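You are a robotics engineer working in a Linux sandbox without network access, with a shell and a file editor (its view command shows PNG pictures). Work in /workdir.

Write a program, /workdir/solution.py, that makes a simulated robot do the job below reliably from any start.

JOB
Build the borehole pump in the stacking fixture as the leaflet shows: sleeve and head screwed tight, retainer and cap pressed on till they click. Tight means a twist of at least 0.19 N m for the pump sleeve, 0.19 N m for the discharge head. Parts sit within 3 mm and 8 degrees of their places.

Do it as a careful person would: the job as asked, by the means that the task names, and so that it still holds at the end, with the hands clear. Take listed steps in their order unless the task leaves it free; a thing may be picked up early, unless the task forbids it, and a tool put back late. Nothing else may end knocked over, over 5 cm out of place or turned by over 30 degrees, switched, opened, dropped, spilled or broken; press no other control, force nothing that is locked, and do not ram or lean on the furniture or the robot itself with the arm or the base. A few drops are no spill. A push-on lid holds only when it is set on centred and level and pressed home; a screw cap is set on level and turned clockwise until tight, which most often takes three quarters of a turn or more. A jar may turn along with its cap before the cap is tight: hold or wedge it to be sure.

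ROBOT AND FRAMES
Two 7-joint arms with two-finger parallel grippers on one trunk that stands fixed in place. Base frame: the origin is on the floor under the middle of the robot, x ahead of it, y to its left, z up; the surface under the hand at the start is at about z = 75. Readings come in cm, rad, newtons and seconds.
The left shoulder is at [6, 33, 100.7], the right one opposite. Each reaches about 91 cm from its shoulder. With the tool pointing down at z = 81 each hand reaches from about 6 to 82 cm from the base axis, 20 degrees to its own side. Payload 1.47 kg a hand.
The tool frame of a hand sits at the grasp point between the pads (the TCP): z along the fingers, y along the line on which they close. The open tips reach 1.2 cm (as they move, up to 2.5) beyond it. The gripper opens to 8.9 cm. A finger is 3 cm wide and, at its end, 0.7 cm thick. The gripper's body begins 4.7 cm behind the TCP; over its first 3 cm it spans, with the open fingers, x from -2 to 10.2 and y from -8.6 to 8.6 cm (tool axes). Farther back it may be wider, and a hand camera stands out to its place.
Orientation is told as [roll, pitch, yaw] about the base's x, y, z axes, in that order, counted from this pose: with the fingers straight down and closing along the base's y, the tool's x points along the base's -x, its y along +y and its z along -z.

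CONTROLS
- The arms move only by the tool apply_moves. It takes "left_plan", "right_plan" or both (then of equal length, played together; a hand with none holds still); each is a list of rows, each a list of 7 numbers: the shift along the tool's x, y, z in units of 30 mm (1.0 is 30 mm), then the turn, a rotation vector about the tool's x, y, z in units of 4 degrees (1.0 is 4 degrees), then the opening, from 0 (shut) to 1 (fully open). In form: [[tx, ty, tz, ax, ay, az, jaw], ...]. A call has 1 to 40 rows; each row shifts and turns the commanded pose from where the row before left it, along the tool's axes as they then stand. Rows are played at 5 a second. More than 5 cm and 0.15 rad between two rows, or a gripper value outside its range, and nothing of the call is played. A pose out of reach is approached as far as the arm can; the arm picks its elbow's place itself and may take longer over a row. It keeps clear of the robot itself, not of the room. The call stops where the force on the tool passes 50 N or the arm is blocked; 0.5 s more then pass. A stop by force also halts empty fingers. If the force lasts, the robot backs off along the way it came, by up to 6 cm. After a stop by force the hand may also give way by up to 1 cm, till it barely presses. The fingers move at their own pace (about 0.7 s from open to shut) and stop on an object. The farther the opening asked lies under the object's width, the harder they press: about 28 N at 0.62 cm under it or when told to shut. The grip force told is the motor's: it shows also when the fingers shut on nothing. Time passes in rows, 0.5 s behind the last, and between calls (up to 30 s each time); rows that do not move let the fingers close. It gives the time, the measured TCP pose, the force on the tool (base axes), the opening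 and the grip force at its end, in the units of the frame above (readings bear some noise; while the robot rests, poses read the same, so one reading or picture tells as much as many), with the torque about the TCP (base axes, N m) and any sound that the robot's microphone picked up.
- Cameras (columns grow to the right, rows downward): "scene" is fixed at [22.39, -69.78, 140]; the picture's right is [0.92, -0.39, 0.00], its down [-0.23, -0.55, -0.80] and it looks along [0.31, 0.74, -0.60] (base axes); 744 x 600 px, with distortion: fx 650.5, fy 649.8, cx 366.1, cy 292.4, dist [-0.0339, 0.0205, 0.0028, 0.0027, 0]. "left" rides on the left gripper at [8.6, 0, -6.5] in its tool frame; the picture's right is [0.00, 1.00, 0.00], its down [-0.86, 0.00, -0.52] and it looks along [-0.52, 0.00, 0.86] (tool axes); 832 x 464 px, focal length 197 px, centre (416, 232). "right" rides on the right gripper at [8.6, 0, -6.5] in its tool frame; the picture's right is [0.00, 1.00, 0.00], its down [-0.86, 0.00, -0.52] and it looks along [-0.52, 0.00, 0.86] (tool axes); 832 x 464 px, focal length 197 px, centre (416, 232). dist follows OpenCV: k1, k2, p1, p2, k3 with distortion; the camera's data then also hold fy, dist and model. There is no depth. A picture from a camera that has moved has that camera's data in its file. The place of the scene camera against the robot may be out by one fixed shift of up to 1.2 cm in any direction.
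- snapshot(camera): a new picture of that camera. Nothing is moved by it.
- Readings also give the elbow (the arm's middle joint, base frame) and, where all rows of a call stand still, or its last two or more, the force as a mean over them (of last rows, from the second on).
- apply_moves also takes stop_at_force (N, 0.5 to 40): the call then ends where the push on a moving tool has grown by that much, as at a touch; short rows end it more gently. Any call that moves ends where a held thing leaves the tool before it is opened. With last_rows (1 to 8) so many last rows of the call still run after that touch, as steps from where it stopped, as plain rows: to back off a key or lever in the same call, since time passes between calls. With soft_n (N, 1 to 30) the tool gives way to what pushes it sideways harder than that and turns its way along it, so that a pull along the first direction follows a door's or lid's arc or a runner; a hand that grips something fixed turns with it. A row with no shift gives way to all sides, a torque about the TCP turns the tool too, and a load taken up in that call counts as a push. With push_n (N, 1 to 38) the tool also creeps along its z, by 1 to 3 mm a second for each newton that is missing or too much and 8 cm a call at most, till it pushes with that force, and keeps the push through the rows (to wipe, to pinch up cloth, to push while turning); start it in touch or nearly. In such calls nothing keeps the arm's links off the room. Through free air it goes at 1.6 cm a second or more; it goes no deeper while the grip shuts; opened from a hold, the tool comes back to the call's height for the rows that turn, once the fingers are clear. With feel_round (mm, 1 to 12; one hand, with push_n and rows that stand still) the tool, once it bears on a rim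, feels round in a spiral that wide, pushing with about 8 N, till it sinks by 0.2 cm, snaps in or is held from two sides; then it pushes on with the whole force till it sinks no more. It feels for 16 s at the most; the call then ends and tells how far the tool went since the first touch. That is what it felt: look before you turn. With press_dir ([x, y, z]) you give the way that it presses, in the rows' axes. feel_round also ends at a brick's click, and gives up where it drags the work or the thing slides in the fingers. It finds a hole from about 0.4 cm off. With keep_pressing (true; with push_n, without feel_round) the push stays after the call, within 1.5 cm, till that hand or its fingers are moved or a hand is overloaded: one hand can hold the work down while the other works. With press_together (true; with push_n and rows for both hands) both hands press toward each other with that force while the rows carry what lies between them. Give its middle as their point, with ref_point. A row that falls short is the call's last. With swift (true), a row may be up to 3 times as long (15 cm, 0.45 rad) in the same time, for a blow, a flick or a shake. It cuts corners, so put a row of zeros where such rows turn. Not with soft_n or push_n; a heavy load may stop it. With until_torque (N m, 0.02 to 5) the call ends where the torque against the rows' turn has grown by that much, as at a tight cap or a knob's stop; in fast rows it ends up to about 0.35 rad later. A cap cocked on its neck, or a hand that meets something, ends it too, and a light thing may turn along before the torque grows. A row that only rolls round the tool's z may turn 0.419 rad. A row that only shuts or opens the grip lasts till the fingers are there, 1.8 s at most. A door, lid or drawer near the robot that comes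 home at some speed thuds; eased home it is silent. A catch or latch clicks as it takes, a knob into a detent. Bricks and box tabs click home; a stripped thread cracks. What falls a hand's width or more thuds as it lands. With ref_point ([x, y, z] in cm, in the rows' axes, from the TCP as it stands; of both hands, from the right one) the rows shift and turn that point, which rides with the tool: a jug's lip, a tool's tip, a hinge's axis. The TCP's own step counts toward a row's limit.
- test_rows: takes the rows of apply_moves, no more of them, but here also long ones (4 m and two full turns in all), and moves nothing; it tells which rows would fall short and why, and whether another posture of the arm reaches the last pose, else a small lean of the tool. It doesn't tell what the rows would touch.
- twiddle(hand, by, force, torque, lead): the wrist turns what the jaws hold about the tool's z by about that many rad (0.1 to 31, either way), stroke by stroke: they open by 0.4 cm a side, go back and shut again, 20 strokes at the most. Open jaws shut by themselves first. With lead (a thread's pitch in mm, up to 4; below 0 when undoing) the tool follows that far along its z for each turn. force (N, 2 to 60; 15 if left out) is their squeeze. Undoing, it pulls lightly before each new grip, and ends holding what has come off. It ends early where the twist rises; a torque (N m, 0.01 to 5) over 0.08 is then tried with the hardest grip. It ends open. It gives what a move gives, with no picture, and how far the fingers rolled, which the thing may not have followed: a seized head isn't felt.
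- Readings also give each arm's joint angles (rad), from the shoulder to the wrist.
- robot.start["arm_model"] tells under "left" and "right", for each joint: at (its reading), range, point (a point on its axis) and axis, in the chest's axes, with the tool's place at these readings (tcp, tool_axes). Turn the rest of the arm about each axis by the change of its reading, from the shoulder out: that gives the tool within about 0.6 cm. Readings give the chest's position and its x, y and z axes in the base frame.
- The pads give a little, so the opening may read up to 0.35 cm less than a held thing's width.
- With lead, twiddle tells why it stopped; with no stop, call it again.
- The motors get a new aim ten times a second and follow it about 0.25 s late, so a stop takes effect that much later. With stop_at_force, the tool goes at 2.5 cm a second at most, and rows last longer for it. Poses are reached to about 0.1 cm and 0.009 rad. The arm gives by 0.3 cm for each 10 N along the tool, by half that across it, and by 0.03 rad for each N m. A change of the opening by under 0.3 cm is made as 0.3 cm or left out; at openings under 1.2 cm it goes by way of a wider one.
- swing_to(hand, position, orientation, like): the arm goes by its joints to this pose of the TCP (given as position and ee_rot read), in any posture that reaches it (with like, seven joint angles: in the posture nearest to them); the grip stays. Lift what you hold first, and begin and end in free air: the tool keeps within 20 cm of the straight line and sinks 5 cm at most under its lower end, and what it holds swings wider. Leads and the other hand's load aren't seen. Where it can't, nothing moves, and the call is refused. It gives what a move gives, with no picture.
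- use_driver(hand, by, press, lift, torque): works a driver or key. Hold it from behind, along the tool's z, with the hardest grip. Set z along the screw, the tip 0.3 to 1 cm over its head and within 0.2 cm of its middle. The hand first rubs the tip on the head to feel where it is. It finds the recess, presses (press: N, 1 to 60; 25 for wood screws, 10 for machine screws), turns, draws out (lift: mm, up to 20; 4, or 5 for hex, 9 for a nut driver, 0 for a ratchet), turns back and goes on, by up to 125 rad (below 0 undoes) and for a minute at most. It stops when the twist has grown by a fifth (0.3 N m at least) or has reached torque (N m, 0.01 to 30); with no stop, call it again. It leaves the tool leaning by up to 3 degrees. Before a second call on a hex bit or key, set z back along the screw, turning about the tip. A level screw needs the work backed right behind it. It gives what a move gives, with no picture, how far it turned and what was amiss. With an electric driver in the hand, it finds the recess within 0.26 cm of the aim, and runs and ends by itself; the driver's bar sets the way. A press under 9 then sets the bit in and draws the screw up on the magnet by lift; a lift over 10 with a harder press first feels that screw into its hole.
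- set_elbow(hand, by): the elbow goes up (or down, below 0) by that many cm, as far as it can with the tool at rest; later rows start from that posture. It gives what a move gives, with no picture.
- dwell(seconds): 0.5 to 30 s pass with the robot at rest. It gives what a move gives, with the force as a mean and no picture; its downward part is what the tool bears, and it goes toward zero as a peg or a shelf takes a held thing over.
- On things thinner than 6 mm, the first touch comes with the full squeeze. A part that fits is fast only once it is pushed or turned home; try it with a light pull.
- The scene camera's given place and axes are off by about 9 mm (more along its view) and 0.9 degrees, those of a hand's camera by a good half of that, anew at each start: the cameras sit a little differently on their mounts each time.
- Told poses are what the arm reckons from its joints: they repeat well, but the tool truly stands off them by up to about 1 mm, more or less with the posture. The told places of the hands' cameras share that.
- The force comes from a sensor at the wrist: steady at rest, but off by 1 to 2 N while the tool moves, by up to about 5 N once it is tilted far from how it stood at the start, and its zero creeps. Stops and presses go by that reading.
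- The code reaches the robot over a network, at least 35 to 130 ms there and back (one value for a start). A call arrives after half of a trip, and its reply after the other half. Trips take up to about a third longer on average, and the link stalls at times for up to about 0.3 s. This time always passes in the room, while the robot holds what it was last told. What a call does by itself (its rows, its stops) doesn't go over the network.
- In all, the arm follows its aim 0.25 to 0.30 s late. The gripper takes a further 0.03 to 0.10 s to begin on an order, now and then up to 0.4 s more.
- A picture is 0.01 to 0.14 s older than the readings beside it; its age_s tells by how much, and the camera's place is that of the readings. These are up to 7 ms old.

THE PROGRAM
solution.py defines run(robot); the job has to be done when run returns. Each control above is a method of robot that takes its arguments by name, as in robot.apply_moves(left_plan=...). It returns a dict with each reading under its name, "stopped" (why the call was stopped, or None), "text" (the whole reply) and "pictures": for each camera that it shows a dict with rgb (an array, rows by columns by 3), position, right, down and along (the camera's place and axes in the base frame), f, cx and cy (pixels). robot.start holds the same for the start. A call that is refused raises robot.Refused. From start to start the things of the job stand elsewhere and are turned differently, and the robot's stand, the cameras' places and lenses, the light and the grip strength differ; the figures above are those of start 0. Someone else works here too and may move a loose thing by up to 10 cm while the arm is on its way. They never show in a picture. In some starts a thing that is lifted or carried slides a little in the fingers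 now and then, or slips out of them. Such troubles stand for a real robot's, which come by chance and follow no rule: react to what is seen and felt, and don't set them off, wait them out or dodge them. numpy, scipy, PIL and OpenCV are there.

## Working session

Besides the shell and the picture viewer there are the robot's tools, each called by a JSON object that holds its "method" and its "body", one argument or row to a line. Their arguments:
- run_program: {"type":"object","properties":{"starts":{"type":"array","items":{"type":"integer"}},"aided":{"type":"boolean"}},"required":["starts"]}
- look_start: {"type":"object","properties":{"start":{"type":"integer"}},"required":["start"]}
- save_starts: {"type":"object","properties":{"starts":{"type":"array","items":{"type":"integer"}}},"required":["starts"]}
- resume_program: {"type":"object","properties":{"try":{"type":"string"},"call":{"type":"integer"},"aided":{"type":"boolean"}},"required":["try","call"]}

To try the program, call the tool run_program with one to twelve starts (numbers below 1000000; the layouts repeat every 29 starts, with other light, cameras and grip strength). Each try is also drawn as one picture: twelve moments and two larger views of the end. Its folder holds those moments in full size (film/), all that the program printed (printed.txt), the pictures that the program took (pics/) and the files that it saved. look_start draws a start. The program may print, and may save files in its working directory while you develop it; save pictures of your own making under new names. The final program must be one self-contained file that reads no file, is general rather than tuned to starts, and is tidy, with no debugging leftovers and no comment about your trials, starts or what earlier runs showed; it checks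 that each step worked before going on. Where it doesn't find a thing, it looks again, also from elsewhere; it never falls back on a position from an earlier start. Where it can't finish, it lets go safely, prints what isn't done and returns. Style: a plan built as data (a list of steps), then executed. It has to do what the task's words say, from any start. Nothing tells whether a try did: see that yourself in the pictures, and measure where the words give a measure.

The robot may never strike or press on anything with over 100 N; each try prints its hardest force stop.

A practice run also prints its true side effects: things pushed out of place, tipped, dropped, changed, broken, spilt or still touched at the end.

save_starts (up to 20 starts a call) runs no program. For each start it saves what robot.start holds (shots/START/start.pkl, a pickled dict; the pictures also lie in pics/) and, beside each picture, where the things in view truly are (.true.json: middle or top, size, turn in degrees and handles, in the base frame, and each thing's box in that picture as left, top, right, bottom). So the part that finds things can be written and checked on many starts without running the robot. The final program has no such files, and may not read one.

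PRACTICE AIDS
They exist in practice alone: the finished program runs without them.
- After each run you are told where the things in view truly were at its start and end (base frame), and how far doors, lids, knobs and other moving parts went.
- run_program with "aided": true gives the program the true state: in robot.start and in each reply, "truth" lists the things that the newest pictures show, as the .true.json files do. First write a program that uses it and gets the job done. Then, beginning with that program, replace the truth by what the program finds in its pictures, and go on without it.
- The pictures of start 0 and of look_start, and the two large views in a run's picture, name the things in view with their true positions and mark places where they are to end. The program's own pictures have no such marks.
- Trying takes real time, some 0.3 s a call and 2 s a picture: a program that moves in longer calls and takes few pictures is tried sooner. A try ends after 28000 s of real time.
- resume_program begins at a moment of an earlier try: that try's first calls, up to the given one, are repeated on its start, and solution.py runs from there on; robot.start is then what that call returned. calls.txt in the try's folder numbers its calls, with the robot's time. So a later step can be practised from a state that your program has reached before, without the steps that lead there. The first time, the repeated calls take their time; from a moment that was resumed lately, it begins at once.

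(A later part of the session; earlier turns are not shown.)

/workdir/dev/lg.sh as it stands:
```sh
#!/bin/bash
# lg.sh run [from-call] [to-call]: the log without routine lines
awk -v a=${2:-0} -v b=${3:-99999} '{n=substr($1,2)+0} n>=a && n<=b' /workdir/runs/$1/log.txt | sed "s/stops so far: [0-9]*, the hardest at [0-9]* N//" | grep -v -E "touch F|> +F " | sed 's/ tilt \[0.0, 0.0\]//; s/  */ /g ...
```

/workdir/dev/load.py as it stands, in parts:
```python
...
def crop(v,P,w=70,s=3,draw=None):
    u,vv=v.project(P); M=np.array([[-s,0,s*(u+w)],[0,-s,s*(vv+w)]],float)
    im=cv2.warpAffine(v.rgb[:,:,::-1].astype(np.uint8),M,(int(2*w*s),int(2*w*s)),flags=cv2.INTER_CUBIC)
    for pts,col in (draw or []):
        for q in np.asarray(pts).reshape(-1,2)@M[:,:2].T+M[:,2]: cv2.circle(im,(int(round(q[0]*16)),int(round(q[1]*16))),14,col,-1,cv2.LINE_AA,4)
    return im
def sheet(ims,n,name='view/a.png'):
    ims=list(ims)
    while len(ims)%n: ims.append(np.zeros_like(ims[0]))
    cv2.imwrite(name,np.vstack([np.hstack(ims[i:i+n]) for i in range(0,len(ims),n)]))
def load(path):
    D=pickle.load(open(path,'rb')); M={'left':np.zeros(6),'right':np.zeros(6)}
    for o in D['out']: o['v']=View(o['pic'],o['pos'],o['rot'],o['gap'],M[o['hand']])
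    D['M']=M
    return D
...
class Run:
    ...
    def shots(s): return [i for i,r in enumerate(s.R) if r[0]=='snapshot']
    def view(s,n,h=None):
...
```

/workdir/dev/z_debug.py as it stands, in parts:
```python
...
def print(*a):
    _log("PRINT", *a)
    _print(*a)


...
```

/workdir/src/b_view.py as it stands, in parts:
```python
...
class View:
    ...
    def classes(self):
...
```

```bash
cd /workdir && ls runs | tail -30; grep -h "peak" runs/020_*/log.txt; W=170 dev/lg.sh 020_start9 | tail -50
```

```text
017_start6
017_start7
018_start1
018_start11
018_start12
018_start2
018_start3
018_start4
018_start5
018_start8
019_start13
019_start14
019_start15
019_start16
019_start17
019_start18
019_start19
019_start20
019_start21
019_start22
019_start27
019_start9
020_start0
020_start19
020_start23
020_start24
020_start25
020_start26
020_start28
020_start9
[580 1342s] cpu 153 s, peak 331 MB
[502 1157s] cpu 145 s, peak 333 MB
[706 1438s] cpu 121 s, peak 345 MB
[557 1173s] cpu 103 s, peak 340 MB
[108 276s] cpu 48 s, peak 344 MB
[507 1109s] cpu 101 s, peak 343 MB
[552 1268s] cpu 137 s, peak 340 MB
[319 834s] cpu 216 s, peak 427 MB
[196 466s] examine n2 shaft [22.8, -13.2, 75.0] tilt 92 yaw 89 sup 0.39
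[201 478s] examine n2 shaft [23.9, 43.5, 75.0] tilt 0 yaw 0 sup 0.37
[203 483s] suspects ['shaft [34.6, -5.3, 75.0] tilt 92 yaw -84', 'shaft [34.6, -4.8, 75.0] tilt 92 yaw 98', 'shaft [23.1, -11.0, 75.0] tilt 92 yaw -88', 'shaft [23.0, -11
[208 498s] examine n2 shaft [43.0, -0.8, 75.0] tilt 91 yaw 91 sup 0.42
[212 512s] suspects ['shaft [23.0, 51.1, 75.0] tilt 92 yaw -90', 'shaft [23.0, 51.2, 75.0] tilt 92 yaw 88', 'shaft [50.1, 5.0, 76.0] tilt 92 yaw -160', 'shaft [50.9, 6.2,
[216 523s] examine n2 shaft [22.4, 51.5, 73.8] tilt 96 yaw -91 sup 0.49
[220 535s] examine n2 shaft [52.7, 6.1, 76.0] tilt 0 yaw 0 sup 0.32
[223 545s] suspects ['shaft [34.5, -1.4, 75.0] tilt 92 yaw 97', 'shaft [22.9, -15.4, 75.0] tilt 92 yaw -88', 'shaft [23.0, -15.3, 75.0] tilt 92 yaw 91', 'shaft [43.5, 0.9
[228 559s] examine n2 shaft [43.0, -0.8, 74.7] tilt 89 yaw 90 sup 0.47
[233 574s] examine n2 shaft [46.7, -5.9, 75.0] tilt 90 yaw 0 sup 0.46
[236 584s] suspects ['shaft [34.5, -1.4, 75.0] tilt 92 yaw 97', 'shaft [22.9, -15.4, 75.0] tilt 92 yaw -88', 'shaft [23.0, -15.3, 75.0] tilt 92 yaw 91', 'shaft [43.5, 0.9
[240 596s] examine n2 shaft [43.0, -0.9, 74.7] tilt 88 yaw 90 sup 0.44
[245 610s] examine n2 shaft [46.7, -5.9, 75.0] tilt 91 yaw 0 sup 0.42
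[247 618s] suspects ['shaft [34.1, 0.7, 75.0] tilt 92 yaw 97', 'shaft [23.0, -27.4, 75.0] tilt 92 yaw -89', 'shaft [22.9, -27.3, 75.0] tilt 92 yaw 90', 'shaft [80.4, 16.8
[252 632s] examine n2 shaft [36.4, -3.1, 75.0] tilt 92 yaw -86 sup 0.34
[258 648s] examine n2 shaft [22.8, -31.5, 75.0] tilt 92 yaw 89 sup 0.47
[260 656s] suspects ['shaft [33.9, 1.8, 75.0] tilt 92 yaw 96', 'shaft [33.9, 2.0, 75.0] tilt 92 yaw -81', 'shaft [33.2, 1.7, 75.0] tilt 92 yaw 90', 'shaft [23.1, -54.9, 7
[265 671s] examine n2 shaft [35.1, -2.3, 75.0] tilt 92 yaw -83 sup 0.35
[269 681s] examine n2 shaft [35.1, -2.4, 75.0] tilt 92 yaw -83 sup 0.33
[272 690s] suspects ['shaft [52.9, 0.1, 76.0] tilt 92 yaw 88', 'shaft [52.9, -0.0, 76.0] tilt 92 yaw -91', 'shaft [46.7, -5.0, 76.0] tilt 92 yaw -1', 'shaft [46.3, -5.5, 
[277 702s] examine n2 shaft [52.6, 4.2, 76.0] tilt 0 yaw 0 sup 0.28
[281 710s] examine n2 shaft [53.3, 0.2, 76.0] tilt 92 yaw -92 sup 0.47
[281 710s] suspects ['shaft [34.4, -1.6, 75.0] tilt 92 yaw 99', 'shaft [34.3, -1.9, 75.0] tilt 92 yaw -84', 'shaft [22.8, 50.4, 75.0] tilt 92 yaw -89', 'shaft [22.7, 50.3
[285 738s] examine n2 shaft [43.0, 0.2, 75.0] tilt 91 yaw -91 sup 0.47
[286 746s] choose None
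[286 746s] choose None
[286 746s] choose left shaft [22.4, 51.5, 73.8] tilt 96 yaw -91 spin 0 lean 2.20
[289 752s] fit shaft r7 sup 0.33 at [22.45, 58.5, 75.68] d [-0.07, 0.12, 0.0] tilt [-1.2, -57.0]
[289 752s] fit shaft r7 sup 0.17 at [23.12, 58.15, 75.68] d [-0.08, -0.18, 0.0] tilt [-5.1, -56.8]
[289 752s] fit shaft r7 sup 0.34 at [21.85, 58.52, 75.68] d [0.01, 0.15, 0.0] tilt [5.0, -56.8]
[289 752s] forget shaft [22.4, 51.5, 73.8] tilt 96 yaw -91 dropped False
[289 752s] search ['shaft'] -> []
[289 752s] PRINT Trying again: the shaft is not where it was seen
[291 755s] search ['shaft'] -> []
[293 757s] search ['shaft'] -> []
[295 760s] search ['shaft'] -> []
[297 762s] search ['shaft'] -> []
[299 766s] search ['shaft'] -> []
[302 774s] search ['shaft'] -> []
[304 778s] search ['shaft'] -> []
[306 780s] search ['shaft'] -> []
[308 783s] search ['shaft'] -> []
[308 783s] suspects ['shaft [34.3, -1.5, 75.0] tilt 92 yaw 96', 'shaft [43.4, 1.2, 76.0] tilt 0 yaw 0', 'shaft [34.3, -1.7, 75.0] tilt 92 yaw -84', 'shaft [43.1, 0.2, 76.
[312 807s] examine n2 shaft [35.5, -5.3, 75.0] tilt 92 yaw -82 sup 0.44
[318 824s] examine n2 shaft [43.0, 0.4, 74.0] tilt 84 yaw 89 sup 0.47
[318 824s] choose None
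[318 824s] choose None
[318 824s] choose None
[318 824s] PRINT Stopped: the shaft cannot be taken hold of. Not fitted: shaft, impeller, diffuser, impeller, diffuser, impeller, diffuser, impeller, diffuser, bearing, s
[319 834s] cpu 216 s, peak 427 MB
```

```bash
cd /workdir && W=170 dev/lg.sh 020_start25 | tail -60; ls runs/020_start25 runs/020_start25/film; cat dev/load.py
```

```text
[8 23s] calib n3 [0.272, 0.052, 1.584, -0.002, -0.005, -0.002] fixture [42.86, 9.91, 75.0] yaw -0.003 sup 0.93
[14 37s] calib n3 [-0.208, -0.265, -0.927, 0.003, 0.006, 0.0] fixture [42.92, 10.01, 75.0] yaw 0.001 sup 0.89
[14 37s] search 16 -> [('retainer', [41.8, -16.1]), ('housing', [30.4, 23.1]), ('cap', [31.1, -10.0]), ('poppet', [49.9, -16.7]), ('impeller', [30.2, 33.7]), ('sleeve', [
[20 57s] calib n5 [-0.179, -0.26, -0.96, 0.004, 0.006, 0.002] fixture [42.89, 10.01, 75.0] yaw 0.002 sup 0.82
[28 81s] calib n5 [0.289, -0.112, 1.52, -0.0, -0.004, 0.001] fixture [42.93, 9.97, 75.0] yaw 0.001 sup 0.88
[28 81s] choose right housing [30.4, 23.1, 75.0] tilt 0 yaw 0 spin 240 lean 0.00
[31 93s] fit housing r7 sup 0.78 at [30.36, 23.14, 75.0] d [-0.08, 0.05, 0.0]
[31 93s] foot_angle 28.5 n1
[33 97s] fit housing r7 sup 0.91 at [30.47, 23.08, 75.0] d [0.11, -0.06, 0.0]
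[36 101s] fit housing r4 sup 0.93 at [30.43, 23.04, 75.0] d [-0.05, -0.04, 0.0]
[37 103s] closed gap 5.53 joints [0.6, 0.9, 0.8, 1.6, -0.7, 1.0, 0.5]
[40 107s] DROP housing at [37.9, 11.2, 82.9]
[40 107s] PRINT Trying again: the housing slipped out of the fingers
[42 109s] forget housing [37.9, 11.2, 82.9] tilt 0 yaw -143 dropped True
[42 109s] recover -> False
[45 118s] suspects ['housing [40.2, 7.0, 76.0] tilt 90 yaw -180', 'housing [40.2, 14.1, 76.0] tilt 180 yaw 0', 'housing [39.9, 13.2, 76.0] tilt 90 yaw -163', 'housing [39
[50 132s] examine n2 housing [40.4, 7.1, 76.6] tilt 87 yaw -180 sup 0.42
[56 150s] examine n2 housing [41.2, 13.8, 76.0] tilt 90 yaw 179 sup 0.23
[58 155s] suspects ['housing [40.2, 14.1, 76.0] tilt 180 yaw 0', 'housing [45.7, 13.9, 76.0] tilt 0 yaw 0', 'housing [39.8, 7.0, 76.0] tilt 90 yaw -18', 'housing [39.9, 1
[62 165s] examine n2 housing [45.9, 13.8, 75.7] tilt 93 yaw 90 sup 0.41
[66 176s] examine n2 housing [32.6, 12.6, 75.0] tilt 90 yaw -110 sup 0.79
[66 176s] choose None
[66 176s] choose right housing [32.6, 12.6, 75.0] tilt 90 yaw -110 spin 0 lean 1.58
[70 190s] fit housing r7 sup 0.72 at [33.61, 15.2, 77.83] d [0.06, -0.03, 0.0] tilt [-20.3, -53.6]
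[70 190s] fit housing r7 sup 0.72 at [33.61, 15.2, 77.83] d [-0.2, 0.08, 0.0] tilt [-20.3, -53.6]
[70 190s] fit housing r7 sup 0.65 at [33.36, 15.27, 77.83] d [0.08, -0.04, 0.0] tilt [-16.0, -55.0]
[73 195s] fit housing r4 sup 0.69 at [33.55, 15.14, 77.83] d [-0.05, -0.06, 0.0] tilt [-19.8, -53.8]
[73 195s] fit housing r4 sup 0.39 at [33.82, 14.92, 77.83] d [-0.05, -0.17, 0.0] tilt [-24.2, -51.9]
[73 195s] fit housing r4 sup 0.56 at [33.43, 15.21, 77.83] d [0.09, -0.08, 0.0] tilt [-17.5, -54.6]
[74 196s] closed gap 5.53 joints [0.4, 0.6, 0.7, 2.0, -0.6, 0.8, 0.2]
[77 200s] fit housing r3 sup 0.69 at [27.38, -1.55, 81.75] d [0.06, 0.12, 0.03] tilt [-28.4, -49.8]
[77 200s] fit housing r3 sup 0.52 at [27.34, -1.54, 81.22] d [0.02, 0.13, -0.05] tilt [-28.4, -49.7]
[77 200s] fit housing r14 sup 0.70 at [27.42, -1.48, 81.79] d [0.09, 0.19, 0.07] tilt [-28.4, -49.8]
[79 205s] bench touch at 0.06 True
[81 208s] forget housing [25.9, -4.2, 75.0] tilt 0 yaw 0 dropped True
[81 208s] SET DOWN diffuser [27.5, -29.8, 75.0] tilt 0 yaw 0
[83 211s] suspects ['housing [25.4, -3.8, 75.0] tilt 90 yaw -24', 'housing [25.6, -4.0, 75.0] tilt 0 yaw 0', 'housing [25.9, -4.2, 75.0] tilt 180 yaw 0', 'housing [26.3, 
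[87 219s] examine n2 housing [25.7, -4.1, 75.0] tilt 90 yaw -119 sup 0.82
[87 219s] choose left housing [25.7, -4.1, 75.0] tilt 90 yaw -119 spin 180 lean -1.05
[90 233s] fit diffuser r3 sup 0.33 at [33.93, 12.51, 75.0] d [0.48, 0.45, 0.0]
[90 233s] forget diffuser [33.4, 12.1, 75.0] tilt 0 yaw 0 dropped False
[90 233s] search ['diffuser'] -> [('diffuser', [32.5, 0.9]), ('diffuser', [24.1, 7.8]), ('diffuser', [27.5, -29.8])]
[90 233s] fit housing r7 sup 0.79 at [26.92, -1.58, 77.8] d [-0.11, 0.04, 0.0] tilt [-27.6, -50.2]
[90 233s] fit housing r7 sup 0.73 at [27.06, -1.66, 77.8] d [-0.21, 0.11, 0.0] tilt [-29.0, -49.4]
[90 233s] fit housing r7 sup 0.65 at [26.86, -1.57, 77.8] d [0.08, -0.07, 0.0] tilt [-26.3, -50.9]
[93 238s] fit housing r4 sup 0.51 at [27.1, -1.49, 77.8] d [0.18, 0.09, 0.0] tilt [-28.5, -49.7]
[93 238s] fit housing r4 sup 0.44 at [27.27, -1.69, 77.8] d [0.11, 0.04, 0.0] tilt [-32.1, -47.5]
[93 238s] fit housing r4 sup 0.46 at [26.93, -1.39, 77.8] d [0.26, 0.06, 0.0] tilt [-25.4, -51.3]
[94 239s] closed gap 5.47 joints [0.5, 0.6, 0.8, 2.0, -0.8, 1.3, -0.3]
[97 244s] DROP housing at [29.2, 11.8, 84.6]
[97 244s] PRINT Trying again: the housing slipped out of the fingers
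[99 247s] forget housing [29.2, 11.8, 84.6] tilt 65 yaw -90 dropped True
[99 247s] recover -> False
[101 251s] search ['diffuser'] -> [('diffuser', [32.5, 0.9]), ('diffuser', [24.1, 7.8]), ('diffuser', [27.5, -29.8])]
[101 251s] suspects ['housing [31.2, 4.1, 75.0] tilt 90 yaw -102', 'housing [31.0, 3.8, 75.0] tilt 90 yaw -12', 'housing [31.0, 3.9, 75.0] tilt 180 yaw 0', 'housing [31.1
[106 265s] examine n2 housing [31.1, 4.2, 75.0] tilt 90 yaw -102 sup 0.72
[106 265s] choose None
[106 265s] choose None
[106 265s] PRINT Stopped: the housing cannot be taken hold of. Not fitted: housing, shaft, impeller, diffuser, impeller, diffuser, impeller, diffuser, impeller, diffuser,
[108 276s] cpu 48 s, peak 344 MB
runs/020_start25:
calls.txt
film
film.png
log.txt
pics
printed.txt
replies.pkl
solution.py

runs/020_start25/film:
00_0s.png
01_28s.png
02_48s.png
03_72s.png
04_93s.png
05_104s.png
06_132s.png
07_150s.png
08_183s.png
09_219s.png
10_245s.png
11_276s.png
import sys,time,pickle,glob,json; sys.path.insert(0,'dev')
exec(''.join(open(f).read() for f in sorted(glob.glob('/workdir/src/*.py'))))
np.set_printoptions(precision=3,suppress=True,linewidth=160)
def crop(v,P,w=70,s=3,draw=None):
    u,vv=v.project(P); M=np.array([[-s,0,s*(u+w)],[0,-s,s*(vv+w)]],float)
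    im=cv2.warpAffine(v.rgb[:,:,::-1].astype(np.uint8),M,(int(2*w*s),int(2*w*s)),flags=cv2.INTER_CUBIC)
    for pts,col in (draw or []):
        for q in np.asarray(pts).reshape(-1,2)@M[:,:2].T+M[:,2]: cv2.circle(im,(int(round(q[0]*16)),int(round(q[1]*16))),14,col,-1,cv2.LINE_AA,4)
    return im
def sheet(ims,n,name='view/a.png'):
    ims=list(ims)
    while len(ims)%n: ims.append(np.zeros_like(ims[0]))
    cv2.imwrite(name,np.vstack([np.hstack(ims[i:i+n]) for i in range(0,len(ims),n)]))
def load(path):
    D=pickle.load(open(path,'rb')); M={'left':np.zeros(6),'right':np.zeros(6)}
    for o in D['out']: o['v']=View(o['pic'],o['pos'],o['rot'],o['gap'],M[o['hand']])
    D['M']=M
    return D
def true_pos(o,kind):
    c=[t for t in o['truth'] if t['name'].endswith(kind)]
    if not c: return None
    t=min(c,key=lambda t:np.linalg.norm(np.array(t['centre'][:2])-o['pos'][:2]))
    return np.array(t['centre'][:2]+[75.]),np.radians(t['yaw'])
def overlay(v,b,w=70,s=3,blockers=(),at=None):
    g=Sighting(v,b,blockers)
    px=v.project(b.pos+g.local@b.rot.T)
    return crop(v,b.pos+b.rot[:,2]*1.5 if at is None else at,w,s,[(px,(0,0,255)),(g.found[g.weights>0.3],(0,255,0))])
def calib(D):
    D['fix']={}
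    for h in ('left','right'):
        vs=[o['v'] for o in D['out'] if o['tag']=='fixture' and o['hand']==h]
        b,q=calibrate(D['M'][h],Body(SHAPES['fixture'],D['F']),vs); D['fix'][h]=b
        print(h,len(vs),D['M'][h],b.pos,rotvec_of(b.rot),round(q,2))
import re,os
class Run:
        s.path='/workdir/runs/'+path; s.R=pickle.load(open(s.path+'/replies.pkl','rb')); s.M={'left':np.zeros(6),'right':np.zeros(6)}; s.axis={}
        s.log=open(s.path+'/log.txt').read().split('\n')
        for l in s.log:
            m=re.match(r'\[(\d+) .*calib n\d+ (\[.*?\]) fixture (\[.*?\])',l)
            if m:
                n=int(m[1]); h=[r for r in s.R[:n+1] if r[0]=='snapshot'][-1][1]['camera']; s.M[h][:]=eval(m[2]); s.axis[h]=np.array(eval(m[3]))
    def shots(s): return [i for i,r in enumerate(s.R) if r[0]=='snapshot']
    def view(s,n,h=None):
        name,kw,r=s.R[n]; h=h or kw['camera']; pic=dict(r['pictures'][h])
        k=sum(1 for q in s.R[1:n+1] if not isinstance(q[2],str))
        fs=sorted(glob.glob(s.path+'/pics/*_%s.png'%h)); idx=[i for i,q in enumerate(s.R) if not isinstance(q[2],str) and h in q[2]['pictures']].index(n)
        pic['rgb']=cv2.imread(fs[idx])[:,:,::-1]
        truth=r.get('truth'); r=[q[2] for q in s.R[:n+1] if not isinstance(q[2],str) and h+'_position' in q[2]][-1]
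        v=View(pic,np.array(r[h+'_position']),Rotation.from_euler('xyz',r[h+'_ee_rot']).as_matrix()@TOOL_DOWN,r[h+'_finger_gap'],s.M[h]); v.truth=truth; v.hand=h
        return v
```

```bash
cd /workdir && W=200 dev/lg.sh 020_start9 | grep -n -E "DROP|PRINT|examine|suspects|BUILT|forget" | head -40
```

```text
14:[37 97s] DROP housing at [42.6, 2.6, 83.0]
15:[37 97s] PRINT Trying again: the housing slipped out of the fingers
16:[39 100s] forget housing [42.6, 2.6, 83.0] tilt 0 yaw 125 dropped True
20:[41 105s] suspects ['housing [45.0, 4.2, 76.0] tilt 180 yaw 0', 'housing [43.6, 33.8, 75.0] tilt 0 yaw 0', 'housing [45.3, -4.0, 76.0] tilt 180 yaw 0', 'housing [43.5, 33.5, 75.0] tilt 90 yaw 75']
21:[45 114s] examine n2 housing [45.4, 3.6, 76.0] tilt 180 yaw 0 sup 0.27
22:[49 124s] examine n2 housing [43.0, 33.3, 75.0] tilt 180 yaw 0 sup 0.45
23:[51 129s] suspects ['housing [43.6, 33.9, 75.0] tilt 0 yaw 0', 'housing [43.7, 32.9, 75.0] tilt 90 yaw 149', 'housing [43.5, 33.5, 75.0] tilt 90 yaw -103', 'housing [43.5, 33.5, 75.0] tilt 90 yaw 76']
24:[55 139s] examine n2 housing [50.5, 3.6, 76.0] tilt 90 yaw 90 sup 0.44
25:[59 151s] suspects ['housing [43.5, 33.8, 75.0] tilt 0 yaw 0', 'housing [43.5, 33.4, 75.0] tilt 180 yaw 0', 'housing [43.5, 33.4, 75.0] tilt 90 yaw 90', 'housing [43.4, 33.4, 75.0] tilt 90 yaw -100']
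26:[63 160s] examine n2 housing [36.9, -2.4, 74.9] tilt 91 yaw -83 sup 0.29
27:[66 170s] suspects ['housing [43.4, 33.4, 75.0] tilt 90 yaw -0', 'housing [43.6, 33.4, 75.0] tilt 90 yaw 179', 'housing [43.4, 33.4, 75.0] tilt 0 yaw 0', 'housing [43.5, 33.3, 75.0] tilt 180 yaw 0']
28:[69 179s] suspects ['housing [43.4, 33.4, 75.0] tilt 90 yaw -1', 'housing [43.5, 33.3, 75.0] tilt 90 yaw 178', 'housing [43.2, 32.9, 75.0] tilt 180 yaw 0', 'housing [43.3, 32.9, 75.0] tilt 0 yaw 0']
29:[74 191s] suspects ['housing [43.6, 33.3, 75.0] tilt 90 yaw -179', 'housing [43.2, 33.2, 75.0] tilt 180 yaw 0', 'housing [43.3, 33.2, 75.0] tilt 0 yaw 0', 'housing [43.3, 33.7, 75.0] tilt 90 yaw -151'
30:[79 204s] examine n2 housing [50.9, -3.8, 76.0] tilt 90 yaw -16 sup 0.31
31:[83 214s] examine n2 housing [45.9, -3.9, 76.0] tilt 180 yaw 0 sup 0.24
32:[85 223s] suspects ['housing [43.6, 33.3, 75.0] tilt 90 yaw -179', 'housing [43.2, 33.2, 75.0] tilt 180 yaw 0', 'housing [43.3, 33.2, 75.0] tilt 0 yaw 0', 'housing [43.3, 33.7, 75.0] tilt 90 yaw -151'
33:[88 232s] suspects ['housing [43.3, 33.4, 75.0] tilt 90 yaw 1', 'housing [43.7, 33.7, 75.0] tilt 180 yaw 0', 'housing [43.7, 33.8, 75.0] tilt 0 yaw 0', 'housing [43.5, 34.0, 75.0] tilt 90 yaw -31']
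34:[91 240s] suspects ['housing [43.3, 33.4, 75.0] tilt 90 yaw 1', 'housing [43.7, 33.7, 75.0] tilt 180 yaw 0', 'housing [43.7, 33.8, 75.0] tilt 0 yaw 0', 'housing [43.5, 34.0, 75.0] tilt 90 yaw -31']
35:[91 240s] suspects ['housing [43.4, 33.4, 75.0] tilt 90 yaw -0', 'housing [43.9, 33.9, 75.0] tilt 90 yaw -164', 'housing [43.4, 34.0, 75.0] tilt 90 yaw -152', 'housing [43.5, 33.3, 75.0] tilt 0 yaw 0'
38:[94 257s] forget diffuser [40.6, 10.9, 75.0] tilt 0 yaw 0 dropped False
42:[100 266s] PRINT Trying again: the fingers did not close on the housing
53:[113 310s] forget housing [51.1, 28.1, 75.0] tilt 0 yaw 0 dropped True
55:[115 314s] suspects ['housing [51.0, 27.8, 75.0] tilt 90 yaw 89', 'housing [51.6, 27.9, 75.0] tilt 90 yaw 178', 'housing [51.2, 28.3, 75.0] tilt 90 yaw -107', 'housing [51.1, 28.1, 75.0] tilt 90 yaw -
56:[119 325s] examine n2 housing [51.1, 27.8, 75.0] tilt 90 yaw -91 sup 0.76
91:[166 403s] BUILT housing
97:[174 414s] PRINT Trying again: the shaft slipped out of the fingers
98:[176 417s] forget shaft [55.2, 13.3, 83.6] tilt 0 yaw 67 dropped True
100:[178 418s] suspects ['shaft [33.3, -4.7, 75.0] tilt 92 yaw -85', 'shaft [33.6, -5.4, 75.0] tilt 92 yaw 101', 'shaft [23.1, 46.0, 75.0] tilt 92 yaw -89', 'shaft [23.1, 46.9, 75.0] tilt 92 yaw 89']
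101:[183 432s] examine n2 shaft [35.6, -3.0, 75.0] tilt 92 yaw 91 sup 0.34
102:[187 443s] examine n2 shaft [35.6, -3.0, 75.0] tilt 92 yaw 91 sup 0.37
103:[191 454s] suspects ['shaft [23.1, -11.1, 75.0] tilt 92 yaw -87', 'shaft [23.0, 46.5, 75.0] tilt 92 yaw -90', 'shaft [23.0, 46.9, 75.0] tilt 92 yaw 88', 'shaft [23.1, -11.4, 75.0] tilt 92 yaw 90']
104:[196 466s] examine n2 shaft [22.8, -13.2, 75.0] tilt 92 yaw 89 sup 0.39
105:[201 478s] examine n2 shaft [23.9, 43.5, 75.0] tilt 0 yaw 0 sup 0.37
106:[203 483s] suspects ['shaft [34.6, -5.3, 75.0] tilt 92 yaw -84', 'shaft [34.6, -4.8, 75.0] tilt 92 yaw 98', 'shaft [23.1, -11.0, 75.0] tilt 92 yaw -88', 'shaft [23.0, -11.4, 75.0] tilt 92 yaw 89']
107:[208 498s] examine n2 shaft [43.0, -0.8, 75.0] tilt 91 yaw 91 sup 0.42
108:[212 512s] suspects ['shaft [23.0, 51.1, 75.0] tilt 92 yaw -90', 'shaft [23.0, 51.2, 75.0] tilt 92 yaw 88', 'shaft [50.1, 5.0, 76.0] tilt 92 yaw -160', 'shaft [50.9, 6.2, 76.0] tilt 92 yaw 178']
109:[216 523s] examine n2 shaft [22.4, 51.5, 73.8] tilt 96 yaw -91 sup 0.49
110:[220 535s] examine n2 shaft [52.7, 6.1, 76.0] tilt 0 yaw 0 sup 0.32
111:[223 545s] suspects ['shaft [34.5, -1.4, 75.0] tilt 92 yaw 97', 'shaft [22.9, -15.4, 75.0] tilt 92 yaw -88', 'shaft [23.0, -15.3, 75.0] tilt 92 yaw 91', 'shaft [43.5, 0.9, 76.0] tilt 0 yaw 0']
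112:[228 559s] examine n2 shaft [43.0, -0.8, 74.7] tilt 89 yaw 90 sup 0.47
```

View /workdir/runs/020_start25/film/11_276s.png

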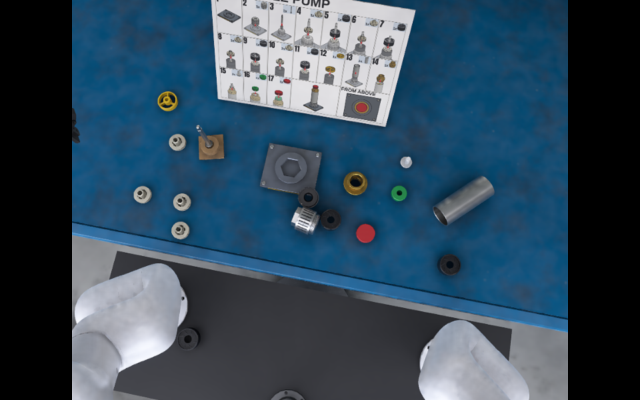

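```bash
cd /workdir && W=200 dev/lg.sh 020_start9 160 190; cat > /tmp/a.py <<'E'
exec(open('dev/load.py').read())
r=Run('020_start9')
S=[n for n in r.shots() if 166<n<200]
print(S)
ims=[]
for n in S[:12]:
    v=r.view(n); ims.append(crop(v,np.array([57,14,77.]),60,3))
    print(n,v.hand,[(t['name'],t['centre'],t.get('size')) for t in (v.truth or []) if 'shaft' in t['name'] or 'block' in t['name']])
sheet(ims,4)
E
python3 /tmp/a.py
```

```text
[163 400s] lowered to 1.10 off axis [-0.02, 0.03] F [0.5, 0.1, -2.4] gap 5.55
[166 403s] fit housing r5 sup 0.81 at [47.92, -0.1, 76.09] d [-0.05, -0.03, 0.09] tilt [0.3, -0.0]
[166 403s] BUILT housing
[166 403s] choose left shaft [55.3, 13.3, 75.6] tilt 1 yaw 62 spin 165 lean 0.00
[168 405s] fit shaft r7 sup 0.84 at [55.31, 13.32, 75.6] d [0.03, 0.08, -0.0] tilt [0.1, 0.1]
[171 410s] fit shaft r4 sup 0.66 at [55.29, 13.31, 75.6] d [-0.02, -0.01, -0.0] tilt [0.1, 0.1]
[172 411s] closed gap 1.00 joints [-1.8, -0.6, 2.0, 1.9, 0.6, 1.0, -0.3]
[174 414s] <apply_moves> stopped in row 2 (left hand): the held thing left the tool F [0.0, 0.3, 0.1] T [-0.05, 0.01, 0.0]
[174 414s] PRINT Trying again: the shaft slipped out of the fingers
[176 417s] forget shaft [55.2, 13.3, 83.6] tilt 0 yaw 67 dropped True
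[176 417s] recover -> False
[178 418s] suspects ['shaft [33.3, -4.7, 75.0] tilt 92 yaw -85', 'shaft [33.6, -5.4, 75.0] tilt 92 yaw 101', 'shaft [23.1, 46.0, 75.0] tilt 92 yaw -89', 'shaft [23.1, 46.9, 75.0] tilt 92 yaw 89']
[183 432s] examine n2 shaft [35.6, -3.0, 75.0] tilt 92 yaw 91 sup 0.34
[187 443s] examine n2 shaft [35.6, -3.0, 75.0] tilt 92 yaw 91 sup 0.37
[168, 171, 178, 181, 183, 185, 187, 191, 194, 196, 199]
168 left [('pump shaft', [55.4, 13.4, 82.5], [1.8, 1.8, 13.8])]
171 left [('pump shaft', [55.4, 13.4, 82.5], [1.8, 1.8, 13.8])]
178 left [('pump shaft', [59.8, 14.5, 77.3], [1.8, 1.8, 13.8])]
181 right [('pump shaft', [59.8, 14.5, 77.3], [1.8, 1.8, 13.8])]
183 right [('pump shaft', [59.8, 14.5, 77.3], [1.8, 1.8, 13.8])]
185 right [('pump shaft', [59.8, 14.5, 77.3], [1.8, 1.8, 13.8])]
187 right [('pump shaft', [59.8, 14.5, 77.3], [1.8, 1.8, 13.8])]
191 left [('pump shaft', [59.8, 14.5, 77.3], [1.8, 1.8, 13.8])]
194 right [('pump shaft', [59.8, 14.5, 77.3], [1.8, 1.8, 13.8])]
196 right [('pump shaft', [59.8, 14.5, 77.3], [1.8, 1.8, 13.8])]
199 left [('pump shaft', [59.8, 14.5, 77.3], [1.8, 1.8, 13.8])]
```

View /workdir/view/a.png

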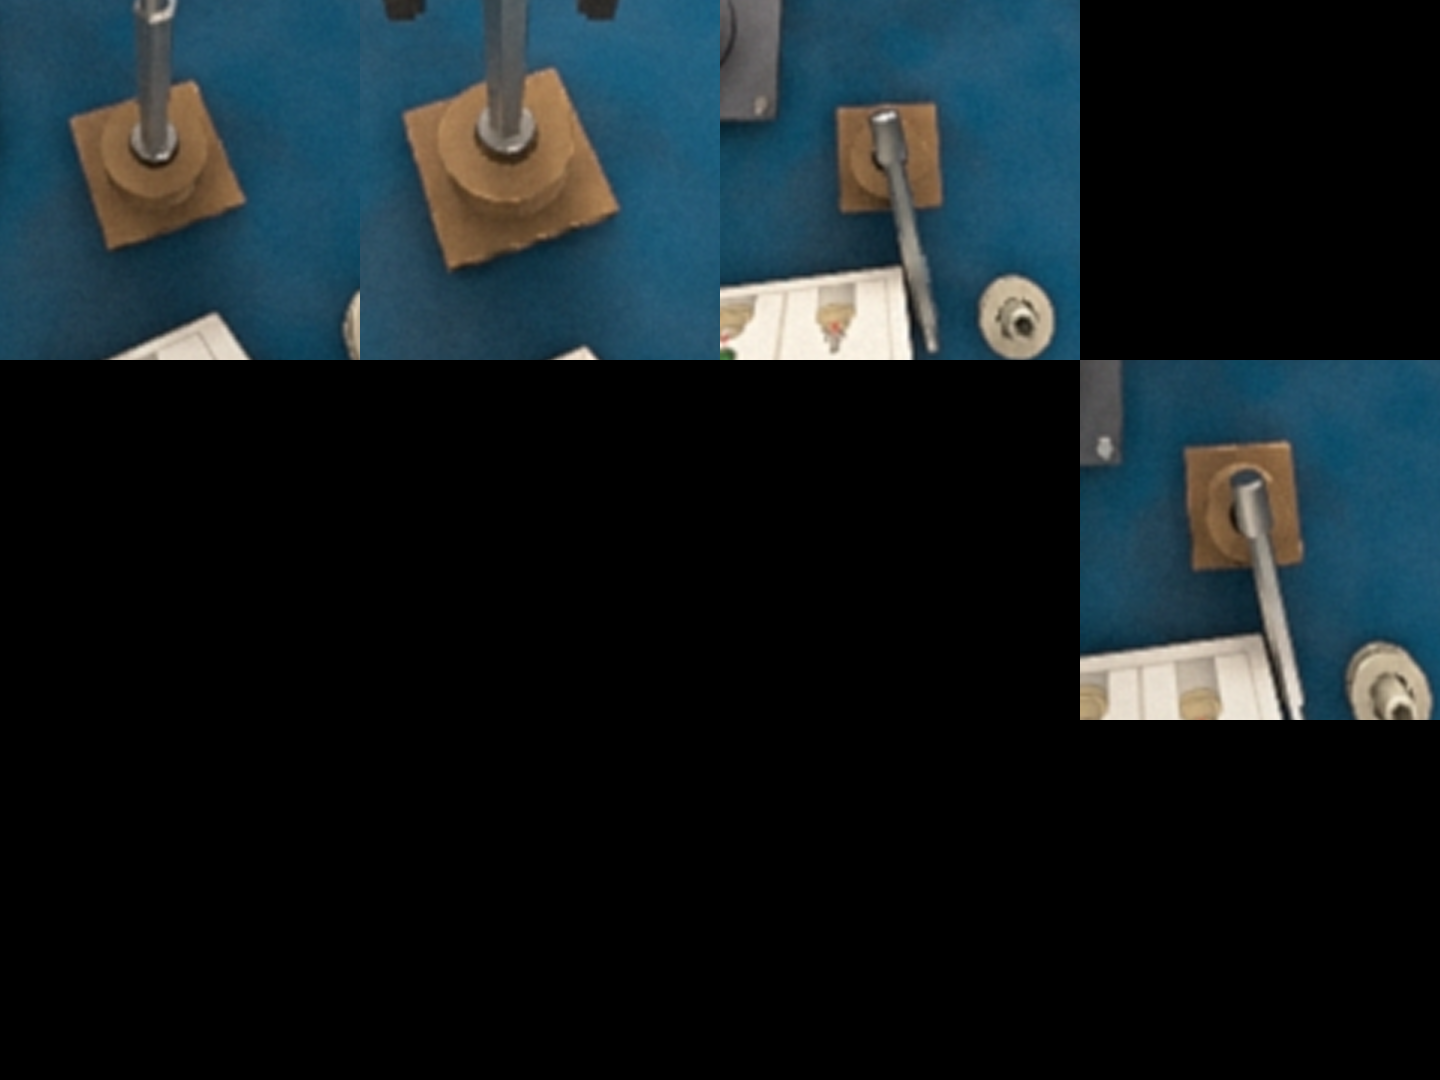

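```bash
cd /workdir && cat > /tmp/a.py <<'E'
exec(open('dev/load.py').read())
r=Run('020_start9')
ims=[]
for n in (178,191):
    v=r.view(n)
    ims.append(v.rgb[:,:,::-1].astype(np.uint8)); ims.append(cv2.cvtColor(v.classes['steel'],cv2.COLOR_GRAY2BGR))
sheet(ims,2)
E
python3 /tmp/a.py; cat dev/fake.py; ls dev
```

```text
# kinematic stand-in for the robot: checks planning code without the simulator
exec(open('/workdir/dev/load.py').read())
FIX=pickle.load(open('/workdir/dev/fix.pkl','rb'))
def truth(s):
    T={}
    for f in glob.glob(f'/workdir/shots/{s}/pics/*.true.json'):
        for t in json.load(open(f))['things']: T[(t['name'],tuple(t['centre']))]=t
    return list(T.values())
def parts_of(things,s=0):
    out=[]
    for t in things:
        k=t['name'].split()[-1]; c=np.array(t['centre'][:2]+[75.])
        if k not in KINDS or k in('block','fixture'): continue
        out.append(Part.resting(k,c,np.pi/2,np.radians(t['yaw']+90*(s%29 in(6,7,21)))) if k=='sleeve' else Part(k,c+0.6*UP*(k=='shaft')))
    return out
class R0:
    Refused=Exception
    def __init__(s,start): s.start=start
def job_of(s):
    st=pickle.load(open(f'/workdir/shots/{s}/start.pkl','rb')); j=Builder(R0(st)); F,foot,yaw=FIX[s]
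    j.bench=Bench(Leaflet(foot,yaw),Part('fixture',F))
    for p in parts_of(truth(s),s): j.bench.add(p)
    for h in j.hands:
        j.axis[h]=F
        pos=np.array([max(32.0,F[0]-16),h.chain.side*52.0,103]); h.pos=h.at=pos; h.rot=h.at_rot=attitude(h.chain.bearing(pos)+np.pi)
    return j
base.py
colors.py
dims.py
drops.py
fake.py
fix.pkl
grid.py
kin.py
lay.py
lg.sh
load.py
ortho.py
plan_all.sh
plan_out.txt
raw.py
seq.py
slides.py
slips.py
sub.py
t_fallen.py
t_load.py
t_plan.py
t_post.py
t_search.py
t_seat.py
t_smoke.py
t_survey.py
touches.py
x_collect.py
x_drop.py
x_drops.py
x_trial.py
z_debug.py
```

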